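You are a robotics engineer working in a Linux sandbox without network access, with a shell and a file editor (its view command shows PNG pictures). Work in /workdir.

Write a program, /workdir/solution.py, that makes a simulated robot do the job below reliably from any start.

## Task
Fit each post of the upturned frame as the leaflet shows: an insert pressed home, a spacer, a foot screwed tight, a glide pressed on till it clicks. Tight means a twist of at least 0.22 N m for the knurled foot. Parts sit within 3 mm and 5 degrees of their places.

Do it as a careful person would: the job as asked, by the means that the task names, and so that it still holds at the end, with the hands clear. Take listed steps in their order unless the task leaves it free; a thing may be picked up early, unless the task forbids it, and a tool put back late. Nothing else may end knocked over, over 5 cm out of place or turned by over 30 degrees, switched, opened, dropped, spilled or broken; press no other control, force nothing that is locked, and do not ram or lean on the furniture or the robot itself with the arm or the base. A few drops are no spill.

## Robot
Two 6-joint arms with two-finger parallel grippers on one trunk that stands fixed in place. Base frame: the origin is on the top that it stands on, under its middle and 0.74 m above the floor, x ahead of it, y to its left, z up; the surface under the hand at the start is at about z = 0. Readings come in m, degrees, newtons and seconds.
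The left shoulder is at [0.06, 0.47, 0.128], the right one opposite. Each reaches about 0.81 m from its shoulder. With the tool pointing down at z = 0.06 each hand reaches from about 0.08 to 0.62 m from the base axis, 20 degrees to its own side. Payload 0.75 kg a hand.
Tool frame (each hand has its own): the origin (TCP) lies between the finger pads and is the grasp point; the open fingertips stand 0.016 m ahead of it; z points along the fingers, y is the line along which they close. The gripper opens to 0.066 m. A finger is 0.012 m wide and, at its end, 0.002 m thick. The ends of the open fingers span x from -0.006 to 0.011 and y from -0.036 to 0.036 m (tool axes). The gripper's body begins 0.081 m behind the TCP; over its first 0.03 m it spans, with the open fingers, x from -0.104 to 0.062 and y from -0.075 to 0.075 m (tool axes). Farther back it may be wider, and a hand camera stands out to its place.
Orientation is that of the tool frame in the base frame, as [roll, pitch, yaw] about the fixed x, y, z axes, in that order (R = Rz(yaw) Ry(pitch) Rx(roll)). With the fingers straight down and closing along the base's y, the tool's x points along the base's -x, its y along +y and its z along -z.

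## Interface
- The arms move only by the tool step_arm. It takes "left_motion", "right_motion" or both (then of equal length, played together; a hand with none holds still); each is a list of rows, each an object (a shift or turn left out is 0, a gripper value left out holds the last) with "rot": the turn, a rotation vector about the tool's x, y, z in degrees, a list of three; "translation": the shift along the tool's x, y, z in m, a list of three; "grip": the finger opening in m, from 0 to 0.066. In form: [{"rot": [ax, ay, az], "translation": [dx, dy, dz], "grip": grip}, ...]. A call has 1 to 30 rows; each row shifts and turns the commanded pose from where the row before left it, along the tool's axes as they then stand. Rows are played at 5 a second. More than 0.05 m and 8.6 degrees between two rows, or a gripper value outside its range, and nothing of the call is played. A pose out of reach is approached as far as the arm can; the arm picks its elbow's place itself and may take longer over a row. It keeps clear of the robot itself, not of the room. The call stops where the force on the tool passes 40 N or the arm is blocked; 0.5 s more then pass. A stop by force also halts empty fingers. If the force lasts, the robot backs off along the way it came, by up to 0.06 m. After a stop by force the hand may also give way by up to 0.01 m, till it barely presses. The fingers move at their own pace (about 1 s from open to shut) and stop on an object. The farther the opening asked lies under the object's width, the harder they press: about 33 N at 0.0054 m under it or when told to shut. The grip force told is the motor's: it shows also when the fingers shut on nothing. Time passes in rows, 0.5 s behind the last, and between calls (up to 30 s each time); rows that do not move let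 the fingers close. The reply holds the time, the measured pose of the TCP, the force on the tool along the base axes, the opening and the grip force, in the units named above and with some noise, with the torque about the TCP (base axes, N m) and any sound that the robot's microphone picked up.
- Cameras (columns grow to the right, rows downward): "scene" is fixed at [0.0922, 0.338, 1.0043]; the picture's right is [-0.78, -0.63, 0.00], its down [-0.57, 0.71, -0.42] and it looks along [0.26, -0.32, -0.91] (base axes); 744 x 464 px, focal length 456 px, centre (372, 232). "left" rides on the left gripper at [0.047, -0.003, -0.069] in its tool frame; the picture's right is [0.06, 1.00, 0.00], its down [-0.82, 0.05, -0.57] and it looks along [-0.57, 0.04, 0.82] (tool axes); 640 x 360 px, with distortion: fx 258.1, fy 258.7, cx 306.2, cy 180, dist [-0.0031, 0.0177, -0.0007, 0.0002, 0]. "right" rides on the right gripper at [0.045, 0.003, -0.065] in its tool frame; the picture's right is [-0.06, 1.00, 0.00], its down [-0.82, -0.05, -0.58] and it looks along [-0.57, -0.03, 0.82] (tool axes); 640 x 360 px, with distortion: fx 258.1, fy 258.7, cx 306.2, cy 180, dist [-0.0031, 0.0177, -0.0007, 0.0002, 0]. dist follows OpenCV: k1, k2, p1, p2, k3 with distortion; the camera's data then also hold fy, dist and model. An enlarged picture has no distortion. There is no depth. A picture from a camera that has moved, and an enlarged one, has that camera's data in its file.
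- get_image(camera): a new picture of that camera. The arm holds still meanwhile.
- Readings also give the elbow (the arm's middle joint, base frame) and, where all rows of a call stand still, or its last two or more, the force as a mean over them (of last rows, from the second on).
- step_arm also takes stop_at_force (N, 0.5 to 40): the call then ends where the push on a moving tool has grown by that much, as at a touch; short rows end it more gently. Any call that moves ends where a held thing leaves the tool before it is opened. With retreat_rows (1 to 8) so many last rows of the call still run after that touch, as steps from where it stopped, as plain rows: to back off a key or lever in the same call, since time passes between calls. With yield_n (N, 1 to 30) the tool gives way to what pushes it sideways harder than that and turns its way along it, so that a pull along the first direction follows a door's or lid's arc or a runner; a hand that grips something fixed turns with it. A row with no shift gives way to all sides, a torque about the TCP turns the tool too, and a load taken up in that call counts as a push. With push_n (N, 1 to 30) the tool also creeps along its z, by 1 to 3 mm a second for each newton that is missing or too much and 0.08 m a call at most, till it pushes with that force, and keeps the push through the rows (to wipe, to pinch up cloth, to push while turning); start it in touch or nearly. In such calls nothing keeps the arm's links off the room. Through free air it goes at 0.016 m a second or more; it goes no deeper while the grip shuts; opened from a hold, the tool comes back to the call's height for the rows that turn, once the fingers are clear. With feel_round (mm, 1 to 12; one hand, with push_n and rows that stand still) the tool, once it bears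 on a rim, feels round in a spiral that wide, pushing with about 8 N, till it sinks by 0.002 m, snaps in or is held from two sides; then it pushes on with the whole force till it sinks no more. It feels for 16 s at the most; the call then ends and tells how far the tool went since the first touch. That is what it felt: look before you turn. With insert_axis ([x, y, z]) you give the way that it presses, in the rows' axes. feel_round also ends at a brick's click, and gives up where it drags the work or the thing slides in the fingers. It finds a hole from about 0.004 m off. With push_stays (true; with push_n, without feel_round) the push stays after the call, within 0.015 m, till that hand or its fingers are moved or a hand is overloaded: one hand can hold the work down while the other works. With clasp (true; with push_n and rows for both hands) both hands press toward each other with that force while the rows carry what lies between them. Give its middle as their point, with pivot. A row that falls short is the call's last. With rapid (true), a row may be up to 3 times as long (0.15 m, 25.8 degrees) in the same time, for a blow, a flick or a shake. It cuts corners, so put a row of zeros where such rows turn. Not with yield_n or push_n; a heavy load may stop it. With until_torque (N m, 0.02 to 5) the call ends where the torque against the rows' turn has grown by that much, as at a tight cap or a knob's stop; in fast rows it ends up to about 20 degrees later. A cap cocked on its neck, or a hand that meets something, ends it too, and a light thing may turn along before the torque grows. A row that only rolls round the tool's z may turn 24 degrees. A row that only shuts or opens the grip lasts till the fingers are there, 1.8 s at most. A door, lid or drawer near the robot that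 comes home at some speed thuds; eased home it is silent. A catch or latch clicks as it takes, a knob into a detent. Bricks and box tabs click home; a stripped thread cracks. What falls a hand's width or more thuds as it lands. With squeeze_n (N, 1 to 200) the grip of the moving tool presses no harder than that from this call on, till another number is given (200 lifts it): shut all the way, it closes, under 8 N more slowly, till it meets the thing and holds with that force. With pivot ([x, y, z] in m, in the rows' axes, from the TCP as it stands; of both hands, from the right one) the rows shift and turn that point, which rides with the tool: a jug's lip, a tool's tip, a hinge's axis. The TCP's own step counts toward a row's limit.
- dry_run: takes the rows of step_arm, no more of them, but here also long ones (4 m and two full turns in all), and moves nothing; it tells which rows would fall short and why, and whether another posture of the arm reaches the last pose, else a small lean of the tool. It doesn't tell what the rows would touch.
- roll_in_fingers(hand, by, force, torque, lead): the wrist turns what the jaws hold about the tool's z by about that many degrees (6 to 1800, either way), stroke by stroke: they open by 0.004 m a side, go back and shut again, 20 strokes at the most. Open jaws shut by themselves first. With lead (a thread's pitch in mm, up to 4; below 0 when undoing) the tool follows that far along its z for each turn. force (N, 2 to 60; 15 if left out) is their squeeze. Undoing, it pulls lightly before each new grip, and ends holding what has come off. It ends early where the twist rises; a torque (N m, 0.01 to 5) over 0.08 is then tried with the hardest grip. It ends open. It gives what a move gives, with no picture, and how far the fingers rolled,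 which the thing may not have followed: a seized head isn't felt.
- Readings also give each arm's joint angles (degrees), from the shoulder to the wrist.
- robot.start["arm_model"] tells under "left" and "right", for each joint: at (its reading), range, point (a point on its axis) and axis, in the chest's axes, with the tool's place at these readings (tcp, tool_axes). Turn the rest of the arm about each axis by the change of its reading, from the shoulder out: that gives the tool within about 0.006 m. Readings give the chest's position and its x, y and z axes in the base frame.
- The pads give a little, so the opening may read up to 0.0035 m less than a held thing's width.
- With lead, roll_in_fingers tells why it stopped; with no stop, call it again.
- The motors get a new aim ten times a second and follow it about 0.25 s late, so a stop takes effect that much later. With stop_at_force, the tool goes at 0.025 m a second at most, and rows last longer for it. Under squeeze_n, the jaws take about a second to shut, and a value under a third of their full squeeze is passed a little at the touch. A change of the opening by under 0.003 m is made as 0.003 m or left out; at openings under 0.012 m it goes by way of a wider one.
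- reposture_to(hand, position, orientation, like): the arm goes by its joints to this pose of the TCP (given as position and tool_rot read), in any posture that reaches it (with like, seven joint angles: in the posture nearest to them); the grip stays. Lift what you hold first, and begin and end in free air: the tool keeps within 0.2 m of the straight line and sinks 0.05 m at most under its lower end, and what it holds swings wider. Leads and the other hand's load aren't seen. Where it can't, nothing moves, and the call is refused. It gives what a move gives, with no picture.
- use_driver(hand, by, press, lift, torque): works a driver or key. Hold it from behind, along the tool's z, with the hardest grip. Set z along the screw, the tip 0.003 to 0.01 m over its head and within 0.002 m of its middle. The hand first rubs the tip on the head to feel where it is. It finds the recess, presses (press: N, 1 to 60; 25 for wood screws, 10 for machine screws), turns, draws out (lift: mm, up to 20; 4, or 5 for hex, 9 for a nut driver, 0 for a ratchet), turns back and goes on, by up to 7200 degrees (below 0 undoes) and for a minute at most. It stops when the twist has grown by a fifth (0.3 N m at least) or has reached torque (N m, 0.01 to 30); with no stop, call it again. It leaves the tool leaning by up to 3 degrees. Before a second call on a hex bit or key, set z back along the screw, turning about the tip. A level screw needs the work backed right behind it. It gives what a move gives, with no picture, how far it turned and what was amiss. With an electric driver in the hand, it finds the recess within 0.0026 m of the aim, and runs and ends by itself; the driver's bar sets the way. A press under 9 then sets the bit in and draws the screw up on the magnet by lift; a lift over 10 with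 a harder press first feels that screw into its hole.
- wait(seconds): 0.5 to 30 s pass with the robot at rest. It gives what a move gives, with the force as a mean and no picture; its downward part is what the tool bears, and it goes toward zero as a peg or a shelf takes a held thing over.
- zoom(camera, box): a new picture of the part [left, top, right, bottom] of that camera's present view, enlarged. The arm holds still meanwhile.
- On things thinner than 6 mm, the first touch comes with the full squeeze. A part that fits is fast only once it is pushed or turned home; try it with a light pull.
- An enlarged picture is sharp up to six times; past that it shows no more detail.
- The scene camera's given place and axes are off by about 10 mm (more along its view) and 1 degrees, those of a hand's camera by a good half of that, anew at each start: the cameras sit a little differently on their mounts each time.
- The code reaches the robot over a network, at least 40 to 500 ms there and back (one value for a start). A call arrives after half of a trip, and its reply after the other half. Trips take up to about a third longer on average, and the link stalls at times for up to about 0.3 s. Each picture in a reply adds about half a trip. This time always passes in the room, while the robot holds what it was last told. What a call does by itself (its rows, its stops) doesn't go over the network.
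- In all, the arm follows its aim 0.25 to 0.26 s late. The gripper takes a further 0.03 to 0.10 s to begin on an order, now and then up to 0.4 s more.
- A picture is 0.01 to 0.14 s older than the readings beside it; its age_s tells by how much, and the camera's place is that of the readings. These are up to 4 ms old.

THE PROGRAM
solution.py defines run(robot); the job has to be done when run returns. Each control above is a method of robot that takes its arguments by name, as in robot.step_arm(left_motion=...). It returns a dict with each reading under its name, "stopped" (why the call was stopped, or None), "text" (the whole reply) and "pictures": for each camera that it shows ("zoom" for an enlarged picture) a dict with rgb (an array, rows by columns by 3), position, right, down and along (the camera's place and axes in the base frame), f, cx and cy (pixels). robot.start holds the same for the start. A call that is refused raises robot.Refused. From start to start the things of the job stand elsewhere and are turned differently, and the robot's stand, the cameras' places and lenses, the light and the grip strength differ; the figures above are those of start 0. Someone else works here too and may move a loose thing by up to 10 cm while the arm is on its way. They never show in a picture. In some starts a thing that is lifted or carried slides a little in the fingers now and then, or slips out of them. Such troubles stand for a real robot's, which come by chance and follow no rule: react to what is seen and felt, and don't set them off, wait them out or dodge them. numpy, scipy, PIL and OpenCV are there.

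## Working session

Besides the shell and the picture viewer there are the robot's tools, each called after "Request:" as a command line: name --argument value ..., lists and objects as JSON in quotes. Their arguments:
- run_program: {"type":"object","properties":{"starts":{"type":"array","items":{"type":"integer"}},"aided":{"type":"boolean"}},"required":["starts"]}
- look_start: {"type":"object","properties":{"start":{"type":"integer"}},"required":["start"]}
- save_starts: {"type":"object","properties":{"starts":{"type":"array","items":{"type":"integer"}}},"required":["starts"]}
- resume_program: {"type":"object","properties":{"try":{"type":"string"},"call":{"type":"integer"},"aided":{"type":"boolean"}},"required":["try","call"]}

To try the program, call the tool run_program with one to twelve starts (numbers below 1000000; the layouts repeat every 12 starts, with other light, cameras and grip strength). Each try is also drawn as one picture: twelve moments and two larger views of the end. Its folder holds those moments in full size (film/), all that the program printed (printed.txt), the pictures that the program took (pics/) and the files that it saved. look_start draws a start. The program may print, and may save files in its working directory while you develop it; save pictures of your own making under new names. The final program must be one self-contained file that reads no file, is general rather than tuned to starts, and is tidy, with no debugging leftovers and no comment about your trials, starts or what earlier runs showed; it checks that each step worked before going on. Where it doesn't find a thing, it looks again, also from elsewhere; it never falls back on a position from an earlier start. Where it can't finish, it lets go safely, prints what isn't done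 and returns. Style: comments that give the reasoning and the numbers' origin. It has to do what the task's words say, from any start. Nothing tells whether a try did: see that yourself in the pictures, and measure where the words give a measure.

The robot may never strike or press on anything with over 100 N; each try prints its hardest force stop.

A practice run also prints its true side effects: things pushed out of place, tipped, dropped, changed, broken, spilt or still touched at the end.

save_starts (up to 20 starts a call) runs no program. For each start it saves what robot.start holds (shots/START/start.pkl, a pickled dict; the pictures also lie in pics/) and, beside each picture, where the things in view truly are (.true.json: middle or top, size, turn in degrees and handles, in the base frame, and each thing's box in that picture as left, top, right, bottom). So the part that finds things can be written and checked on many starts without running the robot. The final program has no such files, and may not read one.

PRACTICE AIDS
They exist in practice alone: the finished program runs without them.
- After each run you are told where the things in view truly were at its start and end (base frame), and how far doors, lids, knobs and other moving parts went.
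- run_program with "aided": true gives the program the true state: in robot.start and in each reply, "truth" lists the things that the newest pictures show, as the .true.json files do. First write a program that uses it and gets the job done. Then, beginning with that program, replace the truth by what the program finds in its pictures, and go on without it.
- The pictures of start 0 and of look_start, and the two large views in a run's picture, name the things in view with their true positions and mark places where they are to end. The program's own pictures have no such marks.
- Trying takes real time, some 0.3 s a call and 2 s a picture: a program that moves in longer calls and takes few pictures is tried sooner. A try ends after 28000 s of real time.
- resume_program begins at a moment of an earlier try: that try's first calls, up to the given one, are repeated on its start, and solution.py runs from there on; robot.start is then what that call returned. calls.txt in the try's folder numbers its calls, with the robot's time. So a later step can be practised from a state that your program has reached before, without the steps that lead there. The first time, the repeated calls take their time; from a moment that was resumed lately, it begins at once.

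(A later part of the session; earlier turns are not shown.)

```bash
cd /workdir/dev/src; cat 80_job*
```

```text
# ---------------------------------------------------------------------------
# The job
# ---------------------------------------------------------------------------

PITCH = 1.5 * MM       # of the feet's M10 thread; 4 turns take up the 6 mm that a foot stands proud
OFF_CENTRE = 2.5 * MM  # a part that is seen farther from its post's axis has missed its place
TIGHT = 0.35           # N m; 0.22 are asked for, and the joints' friction blurs the reading by 0.1


class Post:
    """One of the frame's posts: the kinds of part on it, and how far the last one is from home."""

    def __init__(self, room, at):
        self.room, self.at = room, at
        self.kinds, self.parts = [], []
        self.proud, self.askew, self.binds = 0.0, False, False

    def seat(self, kind):
        return self.room.frame.pose @ self.at @ shift(z=kind.seat)

    def heights(self):
        return [(kind, kind.seat + self.proud * (kind is self.kinds[-1])) for kind in self.kinds]

    def has(self, kind):
        return kind in self.kinds and not (kind is self.kinds[-1] and (self.proud or self.askew))

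    def lose_top(self):
        self.room.lost_at = self.seat(self.kinds.pop())[:3, 3]
        self.room.fitted.remove(self.parts.pop())
        self.proud, self.askew, self.binds = 0.0, False, False


def is_askew(kind, offset):
    """Whether a part that is seen so far from its seat rests on the rim of its place."""
    return np.linalg.norm(offset[:2]) > OFF_CENTRE or offset[2] > kind.proud + 3.5 * MM


class Job:
    def __init__(self, robot):
        self.link = Link(robot)
        self.arms = [Arm(self.link, "left"), Arm(self.link, "right")]
        self.room = Room(self.arms)
        self.survey = Survey(self.room)
        self.posts = [Post(self.room, at) for at in POST_PLACES]
        self.frame_in_doubt = False

    # -- Keeping track of the frame

    def update_frame(self, at):
        self.room.frame.pose = at
        for post in self.posts:
            post.parts = [Part(kind, at @ post.at @ shift(z=height)) for kind, height in post.heights()]
        self.room.fitted = [part for post in self.posts for part in post.parts]

    def sight_post(self, view, post, blockers=()):
        """The foot of a post as a near view shows it, by the frame and what is fitted on it."""
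        shape = FRAME
        for each in self.posts:
            for kind, height in each.heights():
                shape = shape.joined(kind.shape, each.at @ shift(z=height))
        frame = self.room.frame.pose
        top = frame @ post.at @ shift(z=POST_TOP)
        fit = sight(view, Thing(shape, frame), top, spread((3, 3, 1), (0.3, 0.3, 1)),
                    spread((6, 6, 1), (0.3, 0.3, 2)), blockers, good=0.78)
        P('  post',self.link.robot.n,round(fit.quality,2),fit.count,(to_vector(inverse(top)@fit.pose@inverse(frame)@top)*[1e3,1e3,1e3,57,57,57]).round(1)) #D
        if fit.quality < 0.55:
            self.frame_in_doubt = True
            raise Trouble("the frame is not where it was")
        top = place(fit.pose @ post.at, [0, 0, POST_TOP])
        upright = shift(*top[:2]) @ turn_z(heading(fit.pose[:, 0]))
        self.update_frame(upright @ inverse(post.at))
        return shift(z=top[2] - POST_TOP) @ upright

    # -- Getting a part into the right hand

    def choose(self, kind, posts):
        """The post to serve next, the way to take a part for it, and the part."""
        room = self.room
        parts = [part for part in room.loose if part.kind is kind]
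        outs = [ways_by_hold(room, kind, post.seat(kind), STANDING_HOLDS, post.parts) for post in posts]
        ins = [ways_by_hold(room, kind, part.pose, STANDING_HOLDS, [part])
               or ways_by_hold(room, kind, part.pose, HANDING_HOLDS, [part])
               or ways_by_hold(room, kind, part.pose, ALL_HOLDS, [part], cramped=True) for part in parts]
        # A hold that does not suit the post means setting the part down once on the way.
        plans = [[min(((way.cost + (out[key].cost if key in out else 50), way) for key, way in taking.items()),
                      key=lambda plan: plan[0], default=(1000, None)) for taking in ins] for out in outs]
        pairs = [pair for pair in zip(*linear_sum_assignment([[cost for cost, _ in row] for row in plans]))
                 if plans[pair[0]][pair[1]][1]]
        P(' choose',[[round(c) for c,_ in row] for row in plans],[round(min((w.cost for w in o.values()),default=-1)) for o in outs]) #D
        if not pairs:
            # They are looked for afresh, in case they lie otherwise than it seemed.
            room.loose, room.lost_at = [part for part in room.loose if part not in parts], parts[0].middle
            raise Trouble(f"no hand can get at a {kind.name}")
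        # The most awkward post comes first, while the others are still low.
        row, column = max(pairs, key=lambda pair: min((way.cost for way in outs[pair[0]].values()), default=0))
        return posts[row], plans[row][column][1], parts[column]

    def ferry_places(self, load, post):
        """Ways to put a load on the bare table, where a hand that reaches the post can take it."""
        room, kind = self.room, load.kind
        onward = ways_by_hold(room, kind, post.seat(kind), STANDING_HOLDS, post.parts) if post else {}
        arms = [load.arm] + [min(onward.values(), key=lambda way: way.cost).arm] if onward else [load.arm]
        found = []
        for spot in self.survey.free_spots(arms):
            for azimuth in kind.azimuths(load.lean)[::3]:
                at = kind.resting(spot, load.lean, azimuth)
                way = best_way(room, load.arm, kind, at, load.hold)
                costs = [way.cost + out.cost + again.cost for (arm, _), out in onward.items() if way
                         for again in [best_way(room, arm, kind, at, out.hold)] if again]
                if costs or (way and not onward):
                    found.append((min(costs, default=way.cost), way, at))
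            if len(found) >= 8:
                break
        return [(way, at) for _, way, at in sorted(found, key=lambda entry: entry[0])]

    def set_down(self, load, post=None):
        """Put a load down on a spot that a last look shows to be bare."""
        arm, kind, room = load.arm, load.kind, self.room
        for way, at in self.ferry_places(load, post):
            room.travel(arm, way.look)
            view = load.sight()
            P('  spot',(at[:2,3]*1e3).round(),round(way.cost),round(clutter(view, at[:3, 3], [load.part()]),3)) #D
            if clutter(view, at[:3, 3], [load.part()]) < TIDY:
                break
            self.survey.views.append(view)
        else:
            raise Trouble(f"no place was found to set the {kind.name} down")
        tool = nearest_tool(kind, at, load.hold, way.tool)
        arm.go(shift(z=30 * MM) @ tool)
        arm.come_down_to(shift(z=3 * MM) @ tool, 1.3 * MM)
        arm.go(shift(z=-1.5 * MM) @ tool, pace=0.07)
        room.lost_at = at[:3, 3]
        part = find_part([release(arm, way)], kind, at[:3, 3], room.tall_things(), 25 * MM, contrast=0.2)
        if part is None:
            raise Trouble(f"the {kind.name} has not stayed where it was set down")
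        P('  stood',((part.pose[:3,3]-at[:3,3])*1e3).round(1),round(lean(part.pose)/DEG,1)) #D
        room.loose.append(part)

    # -- Fitting

    def press_home(self, arm, most):
        """Press harder and harder, up to a force as read, until a part is heard to snap in."""
        for _ in range(10):
            felt = np.linalg.norm(arm.reading("ft_force"))
            if self.link.has_snapped() or felt > most - 2:
                break
            # A joint that sticks and then slips makes the force jump, so the steps stay small.
            arm.press(arm.pressing + min(most - felt, 6 if felt > 12 else 10))
            P('   press',round(arm.pressing),arm.reading('ft_force'),(arm.miss(arm.tool_at(arm.goal))*1e3).round(1)) #D
        arm.press(0)

    def wiggle(self, arm):
        """Rub a held part round in a spiral, out to 2 mm and back, so that it drops into its recess."""
        centre = arm.tool_at(arm.goal)
        angles = np.linspace(0, 8 * np.pi, 41)
        radii = 2 * MM * np.sin(angles / 8)
        arm.go(*[shift(radius * np.cos(angle), radius * np.sin(angle)) @ centre
                 for radius, angle in zip(radii, angles)])

    def lower(self, load, way, post):
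        """Bring a load down into its place on a post, as far as it goes freely; tells if it went in."""
        arm, kind = load.arm, load.kind
        self.room.travel(arm, way.look)
        view = load.sight()
        seat = self.sight_post(view, post, [load.part()]) @ shift(z=kind.seat)
        tool = nearest_tool(kind, seat, load.hold, way.tool)
        if np.abs(to_vector(inverse(way.tool) @ tool)[3:]).max() > 6 * DEG:
            return False
        arm.go(shift(z=kind.travel + 12 * MM) @ tool, pace=0.5)
        arm.come_down_to(shift(z=kind.travel + 2.5 * MM) @ tool, 0.6 * MM, tries=6, depth_counts=0.25)
        P('  over',self.link.robot.n,(arm.miss(tool)*1e3).round(1)) #D
        self.link.heard = ""
        if kind is SPACERS:
            # Its recess has a sharp rim and 0.4 mm of play, which is less than the arm is sure of.
            arm.go(shift(z=-1 * MM) @ tool, pace=0.1, stop_at_force=25)
            P('  in',(arm.miss(tool)*1e3).round(1),arm.reading('ft_force')) #D
            self.wiggle(arm)
            P('  wig',(arm.miss(tool)*1e3).round(1),arm.reading('ft_force')) #D
            return True
        # A part that has missed its opening is still at the height where it should have engaged.
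        engaged = kind.travel - min(2.5 * MM, (kind.travel - kind.proud) / 3)
        arm.go(shift(z=kind.travel - 6 * MM) @ tool, pace=0.1, stop_at_force=25)
        P('  in',(arm.miss(tool)*1e3).round(1),arm.reading('ft_force')) #D
        if arm.miss(tool)[2] > engaged:
            self.wiggle(arm)
            P('  wig',(arm.miss(tool)*1e3).round(1),arm.reading('ft_force')) #D
        if arm.miss(tool)[2] > engaged and kind is not GLIDES:
            arm.play([{}] * 5, push_n=8, feel_round=4, insert_axis=(-tool[2, :3]).tolist())
            arm.regain_aim()
            P('  felt',(arm.miss(tool)*1e3).round(1),arm.reading('ft_force')) #D
        if arm.miss(tool)[2] > engaged:
            arm.back_off()
            return False
        rest = kind.proud - 2 * MM - (arm.tool_at(arm.goal) - tool)[2, 3]
        if rest < 0:
            arm.go(shift(z=rest) @ arm.tool_at(arm.goal), pace=0.1, stop_at_force=25)
        P('  down',(arm.miss(tool)*1e3).round(1),arm.reading('ft_force')) #D
        return True

    def put_on(self, load, post):
        """Put a load onto a post, if that can be done as it is held, and see that it stays there."""
        arm, kind = load.arm, load.kind
        for _ in range(3):
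            way = best_way(self.room, arm, kind, post.seat(kind), load.hold, post.parts)
            if way is None:
                return False
            self.room.balked.append(way.tool)
            if self.lower(load, way, post):
                self.room.balked.pop()
                break
        else:
            return False
        proud = kind.proud
        if kind is INSERTS:
            # Pushed any harder, it slides in the fingers. It can also stick cocked, far from home.
            self.press_home(arm, 27)
            proud = max(proud, load.part().pose[2, 3] - kind.seat - 1 * MM)
        view = release(arm, way)
        post.kinds.append(kind)
        post.proud = 0 if kind is not FEET and self.link.has_snapped() else proud
        post.askew = is_askew(kind, self.check_top(view, post)) and kind is not INSERTS
        return True

    def check_top(self, view, post):
        """See that a post's newest part is on it; gives its offset from its seat."""
        self.update_frame(self.room.frame.pose)
        kind, height = post.heights()[-1]
        if colour_match(view, kind, post.parts[-1].pose, contrast=0) > 0.2:
            part = Part(kind, self.sight_post(view, post) @ shift(z=height))
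            fit = sight(view, part, part.pose @ shift(*kind.middle),
                        spread((1, 1, 1), (1, 1, 1)), spread((3, 3, 4), (3, 3, 3)))
            offset = place(fit.pose, kind.middle) - part.middle
            P('  top',round(fit.quality,2),round(colour_match(view, kind, fit.pose, contrast=0),2),(to_vector(inverse(part.pose)@fit.pose)*[1e3,1e3,1e3,57,57,57]).round(1),tr(self.link.robot,post)) #D
            # What lies under a missing part has like edges, but another colour or a lower place.
            if (fit.quality > 0.55 and colour_match(view, kind, fit.pose, contrast=0) > 0.55
                    and post.proud + offset[2] > -4 * MM):
                if np.linalg.norm(offset[:2]) < OFF_CENTRE:
                    # One view cannot tell higher from nearer; centred on its post, it can to 0.3 mm.
                    fit = Fit([view], part, spread((0.2, 0.2, 5), (0.5, 0.5, 1)), start=fit.pose)
                    offset = place(fit.pose, kind.middle) - part.middle
                P('  height',round((post.proud + offset[2])*1e3,1),round(fit.quality,2)) #D
                return offset + post.proud * UP
        post.lose_top()
        raise Trouble(f"the {kind.name} is not on its post")

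    def way_to_top(self, post):
        kind = post.kinds[-1]
        ways = ways_by_hold(self.room, kind, post.seat(kind), STANDING_HOLDS, post.parts)
        if not ways:
            raise Trouble(f"no hand can get at the {kind.name} on its post")
        return min(ways.values(), key=lambda way: way.cost)

    def take_back(self, post):
        """Take a part that sits askew off its post again."""
        kind, way = post.kinds[-1], self.way_to_top(post)
        way.arm.grip(kind.width + PLAY)
        self.room.travel(way.arm, way.look)
        offset = self.check_top(way.arm.look(), post)
        try:
            return pick_up(way, kind, shift(*offset) @ post.seat(kind))
        finally:
            if way.arm.load:
                post.lose_top()

    def push_with_fingertips(self, post):
        """Press a part home from above."""
        kind, way = post.kinds[-1], self.way_to_top(post)
        arm = way.arm
        # So far apart, the tips bear on the floor of an insert's recess, either side of its thread.
        arm.grip(15 * MM)
        self.room.travel(arm, way.look)
        top = place(self.sight_post(arm.look(), post), [0, 0, kind.seat + kind.height - 3 * MM * (kind is INSERTS)])
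        corners = place(way.tool, TIP_CORNERS)
        tool = shift(*top - [*corners.mean(axis=0)[:2], corners[:, 2].min()]) @ way.tool
        arm.go(shift(z=post.proud + 25 * MM) @ tool)
        arm.come_down_to(shift(z=post.proud + 6 * MM) @ tool, 1 * MM)
        self.link.heard = ""
        arm.go(tool, pace=0.1, stop_at_force=25)
        # Push fits take up to 25 N, the reading includes some friction, and the robot stops at 40 N.
        self.press_home(arm, 36)
        arm.back_off()
        home = self.link.has_snapped()
        post.proud = 0 if home else post.proud
        arm.grip(kind.width + PLAY)
        arm.follow([way.look], 0.6)
        offset = self.check_top(arm.look(), post)
        # If it stays silent twice, it may have gone home earlier, which its height tells.
        if not (home or post.binds and offset[2] < kind.proud / 2):
            post.proud = max(offset[2], kind.proud)
            post.askew, post.binds = is_askew(kind, offset), True
            raise Trouble(f"the {kind.name} does not snap in")
        post.proud, post.binds = 0, False

    def sweep(self, post):
        """The arm, hold and range of spins (from the highest) for the best strokes round a foot."""
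        options, seat = [], post.seat(FEET)
        for arm, angle in itertools.product(self.arms, np.array([0, 12, 18, 24, 30, 38]) * DEG):
            # Upright, the foot's axis goes on the wrist's, so that no other joint has to move.
            hold = hold_for(FEET, angle, 3 * MM) if angle else shift(-FINGERTIP[0]) @ hold_for(FEET, 0, 5 * MM)
            run = []
            for spin in np.arange(360, -360, -10) * DEG:
                tool = tool_for(seat, hold, spin)
                low, high = arm.joints_for(tool), arm.joints_for(shift(z=FEET.proud + 8 * MM) @ tool)
                if (low is None or high is None or abs(low[3]) > 50 * DEG
                        or self.room.clearance(arm, [low], FEET.width + PLAY, post.parts)[0] < 8 * MM):
                    run = []
                    continue
                run = [(spin, low, high)] if run and np.abs(low - run[-1][1]).max() > 25 * DEG else run + [(spin, low, high)]
                # Upright, only the wrist turns. Tilted, the whole arm swings and strays from the circle.
                run = run[-10:] if angle else run[-19:]
                middle = run[len(run) // 2]
                look = look_joints(arm, tool_for(seat, hold, middle[0]), 70 * MM)
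                if len(run) > 4 and look is not None:
                    cost = (200 / len(run) + angle / DEG / 4 + abs(middle[1][3]) / DEG / 3 + abs(middle[1][5]) / DEG / 40
                            + max(0, 30 - min(each[2][2] for each in run) / DEG) / 2)
                    options.append((Way(arm, hold, tool_for(seat, hold, middle[0]), look, cost), [each[0] for each in run]))
        if not options:
            raise Trouble("no hand can get round the foot to turn it")
        return min(options, key=lambda option: option[0].cost)

    def screw(self, post):
        """Turn a foot clockwise, stroke by stroke, until it twice resists with the torque asked for."""
        way, spins = self.sweep(post)
        arm, middle = way.arm, len(spins) // 2
        arm.grip(FEET.width + PLAY)
        self.room.travel(arm, way.look)
        seat = self.sight_post(arm.look(), post) @ shift(z=FEET.seat)
        seat = shift(*seat[:3, 3]) @ pose(post.seat(FEET)[:3, :3])
        P(' screw',arm.side,round((np.pi-lean(way.hold))/DEG),len(spins),round(way.cost)) #D

        def tool(index):
            return tool_for(shift(z=post.proud) @ seat, way.hold, spins[index])

        def swing(first, last, **options):
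            arm.regain_aim()
            step = 1 if last > first else -1
            return arm.go(*map(tool, range(first, last + step, step)), **options)

        arm.go(shift(z=25 * MM) @ tool(middle))
        arm.come_down_to(tool(middle), 1 * MM)
        turned, resisted, reached = 0.0, 0, middle
        if post.binds:
            # A thread that has started askew is freed by turning it back.
            swing(reached, len(spins) - 1, pace=1.2)
            grasp(arm, post.parts[-1])
            swing(len(spins) - 1, 0, pace=0.6)
            arm.grip(FEET.width + PLAY)
            reached = 0
        while resisted < 2:
            if turned > 2 * np.pi * (FEET.proud / PITCH + 2):
                break
            swing(reached, 0, pace=1.2)
            P('   at',(arm.miss(tool(0))*1e3).round(1)) #D
            if np.linalg.norm(arm.miss(tool(0))[:2]) > 2.5 * MM:
                arm.come_down_to(tool(0), 1.5 * MM)
            # The stop comes 0.25 s late, so fast strokes get a grip that slips before a thread strips.
            closing = resisted or 2 * np.pi * post.proud / PITCH < spins[0] - spins[-1] + 30 * DEG
            grasp(arm, post.parts[-1], None if closing else 15)
            before = arm.tool
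            reply = swing(0, len(spins) - 1, pace=0.3 if closing else 1.0, until_torque=TIGHT)
            stroke = (heading(before[:, 1]) - heading(arm.tool[:, 1]) + np.pi / 2) % (2 * np.pi) - np.pi / 2
            P('   stroke',self.link.robot.n,round(stroke/DEG),round((turned+stroke)/DEG),(arm.miss(tool(-1))*1e3).round(1),arm.reading('ft_force'),arm.reading('torque')) #D
            arm.grip(FEET.width + PLAY)
            turned += stroke
            post.proud = max(post.proud - PITCH * stroke / (2 * np.pi), 0.1 * MM)
            reached = int(np.clip(stroke / (10 * DEG), 0, len(spins) - 1))
            resisted = 0 if not reply["stopped"] else resisted + 1 if stroke < 25 * DEG else 1
        swing(reached, middle, pace=1.2)
        arm.go(shift(z=25 * MM) @ tool(middle))
        arm.follow([way.look], 0.6)
        post.proud = max(self.check_top(arm.look(), post)[2], 0.1 * MM)
        post.binds = post.proud > 1 * MM
        if post.binds:
            raise Trouble(f"the foot stays {post.proud / MM:.1f} mm above its seat")
        if resisted < 2:
            raise Trouble("the foot turns on without getting tight")
        post.proud = 0

    # -- The order of work

    def step(self, kind, posts):
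        """Do the next thing that brings the posts nearer to having their parts of a kind."""
        post = next((post for post in posts if kind in post.kinds), None)
        if post and not post.askew:
            return self.screw(post) if kind is FEET else self.push_with_fingertips(post)
        if post:
            load = self.take_back(post)
        else:
            if not any(part.kind is kind for part in self.room.loose):
                self.survey.search(kind)
            post, way, part = self.choose(kind, posts)
            load = take(self.room, way, part)
        if not load.upright:
            load = hand_over(self.room, load)
        if not self.put_on(load, post):
            self.set_down(load, post)

    def recover(self):
        """After trouble: get both hands empty and clear, and find the frame again if need be."""
        for arm in self.arms:
            if arm.load and not arm.load.is_held():
                self.room.lost_at, arm.load = arm.tool[:3, 3], None
            if not arm.parked:
                if not arm.load:
                    arm.grip(min(max(arm.opening + 8 * MM, 30 * MM), OPEN))
                arm.back_off()
        if self.frame_in_doubt:
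            self.update_frame(self.survey.find_frame_again())
            self.frame_in_doubt = False
        for arm in self.arms:
            if arm.load:
                self.set_down(arm.load)

    def fit_all(self, kind):
        # Each post takes up to three steps (ferry, put on, fasten); the rest are for setbacks.
        troubled = False
        for _ in range(24):
            posts = [post for post in self.posts if not post.has(kind)]
            if not posts:
                return
            try:
                if troubled:
                    self.recover()
                troubled = False
                self.step(kind, posts)
                CK(self) #D
            except Trouble as trouble:
                print(f"Setback: {trouble}.")
                P('TROUBLE',self.link.robot.n,trouble) #D
                troubled = True
        raise Trouble(f"too many setbacks with the {kind.name}")

    def work(self):
        self.survey.explore()
        for kind in KINDS:
            find_parts(self.room, kind, self.survey.views, self.survey.views, 4)
        P(self.link.robot.n,'survey',len(self.survey.views),''.join(p.kind.name[0] for p in self.room.loose)); CK(self); ST0(self) #D
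        for kind in KINDS:
            self.fit_all(kind)

    def finish(self):
        """Get both hands empty and clear, whatever has happened, and tell what is not done."""
        self.frame_in_doubt = False
        for action in [self.recover] * 2 + [functools.partial(self.room.park, arm) for arm in self.arms]:
            try:
                action()
            except Trouble as trouble:
                print(f"While clearing the hands: {trouble}.")
        for number, post in enumerate(self.posts, 1):
            missing = [kind.name for kind in KINDS if not post.has(kind)]
            if missing:
                print(f"Not done on post {number}: {', '.join(missing)}.")


def run(robot):
    robot=Rec(robot) #D
    job = Job(robot)
    try:
        job.work()
    except Exception as trouble:
        print(f"Giving up: {trouble}.")
        P(traceback.format_exc()) #D
    job.finish()
    P('end',robot.n,job.link.readings.get('time'),round(time.time()-robot.t0),round(time.process_time()),__import__('resource').getrusage(0).ru_maxrss//1000) #D
```

```bash
cd /workdir/dev/src; cat 10_geometry.py 20_shapes.py
```

```text
import copy
import functools
import itertools

import cv2
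import numpy as np
from scipy.optimize import least_squares, linear_sum_assignment
from scipy.spatial.transform import Rotation

MM = 0.001
DEG = np.pi / 180
UP = np.array([0.0, 0.0, 1.0])


class Trouble(Exception):
    """A step did not work out; the text says what was seen or felt."""


# ---------------------------------------------------------------------------
# Poses (4 x 4 matrices)
# ---------------------------------------------------------------------------

def pose(rotation=np.eye(3), position=(0, 0, 0)):
    matrix = np.eye(4)
    matrix[:3, :3], matrix[:3, 3] = rotation, position
    return matrix


def shift(x=0.0, y=0.0, z=0.0):
    return pose(position=(x, y, z))


def turn_x(angle):
    c, s = np.cos(angle), np.sin(angle)
    return np.array([[1, 0, 0, 0], [0, c, -s, 0], [0, s, c, 0], [0, 0, 0, 1.0]])


def turn_y(angle):
    c, s = np.cos(angle), np.sin(angle)
    return np.array([[c, 0, s, 0], [0, 1, 0, 0], [-s, 0, c, 0], [0, 0, 0, 1.0]])


def turn_z(angle):
    c, s = np.cos(angle), np.sin(angle)
    return np.array([[c, -s, 0, 0], [s, c, 0, 0], [0, 0, 1, 0], [0, 0, 0, 1.0]])


def inverse(matrix):
    return pose(matrix[:3, :3].T, -matrix[:3, 3] @ matrix[:3, :3])


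def from_vector(vector):
    """The pose for six numbers: a shift and a rotation vector."""
    return pose(cv2.Rodrigues(np.array(vector[3:], float))[0], vector[:3])


def to_vector(matrix):
    return np.r_[matrix[:3, 3], Rotation.from_matrix(matrix[:3, :3]).as_rotvec()]


def between(first, second, share):
    return first @ from_vector(share * to_vector(inverse(first) @ second))


def place(matrix, points):
    return np.asarray(points) @ matrix[:3, :3].T + matrix[:3, 3]


def unit(vectors):
    return vectors / np.maximum(np.linalg.norm(vectors, axis=-1, keepdims=True), 1e-12)


def wrap(angle, period=2 * np.pi):
    return (angle + period / 2) % period - period / 2


def heading(vector):
    return np.arctan2(vector[1], vector[0])


def lean(matrix):
    """The angle between a pose's z axis and the vertical."""
    return np.arccos(np.clip(matrix[2, 2], -1, 1))


def distance(first, second):
    return np.linalg.norm(first[:3, 3] - second[:3, 3])


def tool_attitude(azimuth, tilt=0.0):
    """Fingers down and closing across the azimuth, then tilted to point along it."""
    return turn_z(azimuth) @ turn_y(np.pi - tilt)


# ---------------------------------------------------------------------------
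# Shapes
# ---------------------------------------------------------------------------

class Prism:
    """A rounded rectangle (a disc, if all rounding) drawn out along its own z; sizes in mm."""

    def __init__(self, half_x, half_y, radius, bottom, top, at=np.eye(4), rims=True):
        self.core = np.array([half_x - radius, half_y - radius]) * MM
        self.radius, self.ends = radius * MM, (bottom * MM, top * MM)
        self.at, self.rims = at, rims
        # For ray casting it is the inside of 24 side planes and two end planes.
        around = np.arange(24) * np.pi / 12
        sides = np.c_[np.cos(around), np.sin(around), np.zeros(24)]
        reach = np.abs(sides[:, :2]) @ self.core + self.radius * np.cos(np.pi / 24)
        self.normals = np.vstack([sides, UP, -UP]) @ at[:3, :3].T
        self.offsets = np.r_[reach, self.ends[1], -self.ends[0]] + self.normals @ at[:3, 3]

    def moved(self, by):
        other = copy.copy(self)
        other.at, other.normals = by @ self.at, self.normals @ by[:3, :3].T
        other.offsets = self.offsets + other.normals @ by[:3, 3]
        return other

    def entry(self, eye, rays):
        """How many ray lengths from the eye each ray enters; infinite where it misses."""
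        slope = rays @ self.normals.T
        cross = (self.offsets - self.normals @ eye) / np.where(slope == 0, 1e-12, slope)
        first = np.where(slope < 0, cross, -np.inf).max(axis=1)
        last = np.where(slope >= 0, cross, np.inf).min(axis=1)
        return np.where((first < last) & (last > 0), first, np.inf)

    def gap(self, points):
        """The distance of points from the surface, negative inside."""
        local = place(inverse(self.at), points)
        side = np.abs(local[..., :2]) - self.core
        side = (np.linalg.norm(np.maximum(side, 0), axis=-1)
                + np.minimum(side.max(axis=-1), 0) - self.radius)
        end = np.maximum(self.ends[0] - local[..., 2], local[..., 2] - self.ends[1])
        return (np.hypot(np.maximum(side, 0), np.maximum(end, 0))
                + np.minimum(np.maximum(side, end), 0))

    def section(self, step):
        """Points round the cross-section and their outward normals."""
        points, normals = [], []
        on_arc = max(2, int(np.ceil(self.radius * np.pi / 2 / step)))
        for quarter, signs in enumerate([(1, 1), (-1, 1), (-1, -1), (1, -1)]):
            angles = (quarter + (np.arange(on_arc) + 0.5) / on_arc) * np.pi / 2
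            normals.append(np.c_[np.cos(angles), np.sin(angles)])
            points.append(self.core * signs + self.radius * normals[-1])
            normal, along = turn_z((quarter + 1) * np.pi / 2)[:2, :2].T
            length = 2 * self.core[quarter % 2]
            count = int(round(length / step))
            normals.append(np.tile(normal, (count, 1)))
            points.append(self.core * signs + self.radius * normal
                          + np.outer((np.arange(count) + 0.5) / max(count, 1) * length, along))
        return np.vstack(points), np.vstack(normals)

    def ring(self, height, step):
        """The cross-section at a height: points, tangents and outward directions."""
        points, normals = self.section(step)
        outward = np.c_[normals, np.zeros(len(points))]
        return np.c_[points, np.full(len(points), height)], np.cross(UP, outward), outward

    def outline(self, eye, step):
        """Where the surface turns away from the eye: points, tangents, outward directions."""
        eye = place(inverse(self.at), eye)
        pieces = []
        for height, sign in zip(self.ends, (-1, 1)) if self.rims else ():
            points, tangents, outward = self.ring(height, step)
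            side_seen = ((eye - points) * outward).sum(axis=1) > 0
            keep = side_seen != ((eye[2] - height) * sign > 0)
            pieces.append((points[keep], tangents[keep], outward[keep] + sign * UP))
        around = (np.arange(360) + 0.5) * DEG
        normals = np.c_[np.cos(around), np.sin(around)]
        points = np.sign(normals) * self.core + self.radius * normals
        seen = ((eye[:2] - points) * normals).sum(axis=1) > 0
        heights = np.arange(self.ends[0] + step / 2, self.ends[1], step)
        ones = np.ones((len(heights), 1))
        for i in np.flatnonzero(seen != np.roll(seen, -1)):
            i = i if seen[i] else (i + 1) % 360
            pieces.append((np.c_[ones * points[i], heights], ones * UP,
                           ones * np.r_[normals[i], 0]))
        pieces.append((np.zeros((0, 3)),) * 3)
        points, tangents, outward = (np.vstack(part) for part in zip(*pieces))
        return place(self.at, points), tangents @ self.at[:3, :3].T, outward @ self.at[:3, :3].T


def disc(radius, bottom, top):
    return Prism(radius, radius, radius, bottom, top)


def square(half, radius, bottom, top, at=np.eye(4)):
    return Prism(half, half, radius, bottom, top, at)


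class Shape:
    """Solid prisms of some paint, and the edges by which a picture shows where they are.

    Marks are further rings that show on it: (prism, height in mm, side it is seen from, how many
    mm it may lie under the surface). Edges below `lowest` (mm) are left out.
    """

    def __init__(self, solids, paint=None, marks=(), lowest=-np.inf):
        self.solids, self.marks, self.lowest = solids, list(marks), lowest * MM
        self.solid_paints, self.mark_paints = [paint] * len(solids), [paint] * len(marks)

    def joined(self, other, at):
        both = copy.copy(self)
        both.solids = self.solids + [solid.moved(at) for solid in other.solids]
        both.marks = self.marks + [(prism.moved(at), *rest) for prism, *rest in other.marks]
        both.solid_paints = self.solid_paints + other.solid_paints
        both.mark_paints = self.mark_paints + other.mark_paints
        return both

    def entries(self, eye, rays):
        return np.array([solid.entry(eye, rays) for solid in self.solids])

    def entry(self, eye, rays):
        return self.entries(eye, rays).min(axis=0)

    def gap(self, points):
        return np.min([solid.gap(points) for solid in self.solids], axis=0)

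    def edges(self, eye, step, pixel):
        """Edge points, tangents, normals of their planes of sight, and which rim black things."""
        pieces = [solid.outline(eye, step) for solid in self.solids]
        for prism, height, side, _ in self.marks:
            points, tangents, outward = prism.ring(height * MM, step)
            points = place(prism.at, points)
            # At a grazing angle a ring cannot be told from its neighbours.
            facing = unit(eye - points)[:, 2] * side > 0.35
            pieces.append((points[facing], tangents[facing], outward[facing]))
        counts = [len(piece[0]) for piece in pieces]
        paints = np.repeat(self.solid_paints + self.mark_paints, counts)
        sunk = np.repeat([np.nan] * len(self.solids) + [mark[3] * MM for mark in self.marks], counts)
        points, tangents, outward = (np.vstack(part) for part in zip(*pieces))
        rays = points - eye
        ranges = np.linalg.norm(rays, axis=1)
        normals = unit(np.cross(rays, tangents))
        normals *= np.sign((normals * outward).sum(axis=1))[:, None]
        # An outline shows only where something of another paint lies beside it.
        aside = normals * ranges[:, None] * pixel
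        beside = np.minimum(self.entries(eye, rays + aside), self.entries(eye, rays + 4 * aside))
        free = ~(np.isfinite(beside) & (np.array(self.solid_paints)[:, None] == paints)).any(axis=0)
        covered = (1 - self.entry(eye, rays + aside / 4)) * ranges
        keep = np.where(np.isnan(sunk), free & (covered < 2 * MM), ~free & (covered < 0.5 * MM + 2 * sunk))
        keep &= points[:, 2] > self.lowest
        return points[keep], tangents[keep], normals[keep], (np.isnan(sunk) & (paints == "black"))[keep]


POST_TOP = 120 * MM
POST_PLACES = [shift(x * MM, y * MM) for x, y in [(125, 75), (-125, 75), (-125, -75), (125, -75)]]


def frame_shape():
    solids = [square(19, 4, 0, 120, at) for at in POST_PLACES]
    for half_width, half_height, height in [(12.5, 15, 15.3), (9.8, 10.8, 80)]:
        for side in (1, -1):
            for half_length, aside, azimuth in [(104, 75, 0), (54, 125, np.pi / 2)]:
                at = turn_z(azimuth) @ shift(0, side * aside * MM, height * MM) @ turn_y(np.pi / 2)
                solids.append(Prism(half_height, half_width, 6, -half_length, half_length, at,
                                    rims=False))
    # Near the table the glossy paint fades into the frame's own shadow.
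    return Shape(solids, "black", lowest=14)


FRAME = frame_shape()

# The leaflet is an A3 board that leans back; its origin is the middle of its foot.
LEAFLET_LEAN = turn_y(27 * DEG)
LEAFLET = Shape([Prism(1, 210, 0.5, 0, 297, LEAFLET_LEAN)], "white")
LEAFLET_STAND = Shape([Prism(45, 205, 1, -60, 200, LEAFLET_LEAN @ shift(46 * MM)),
                       Prism(50, 205, 1, 0, 90, shift(140 * MM))])

# The parts as they stand when fitted, each with its origin at its lower end; measured in close-ups.
INSERT = Shape([square(19, 4, 20, 29), square(15.5, 2, 0, 20)], "black",
               marks=[(disc(9, 0, 0), 26, 1, 3)])
SPACER = Shape([disc(13, 0, 12)], "brass",
               marks=[(disc(6.3, 0, 0), 12, 1, 0), (disc(6.3, 0, 0), 0, -1, 0)])
FOOT = Shape([disc(5, 0, 22), disc(20.5, 22, 34.2), disc(14.3, 34, 40)], "steel",
             marks=[(disc(13.7, 0, 0), 40, 1, 0), (disc(20.2, 0, 0), 34.2, 1, 0), (disc(20.2, 0, 0), 22, -1, 0)])


def glide_shape(across=38.4):
    """The glide is a soft cup: between the pads it is squashed to a smaller width along its y."""
    half = across / 2
    return Shape([Prism(19.2, half, half, 0, 10.5), Prism(18.2, half - 1, half - 1, 10.5, 12)], "red")


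GLIDE = glide_shape()
```

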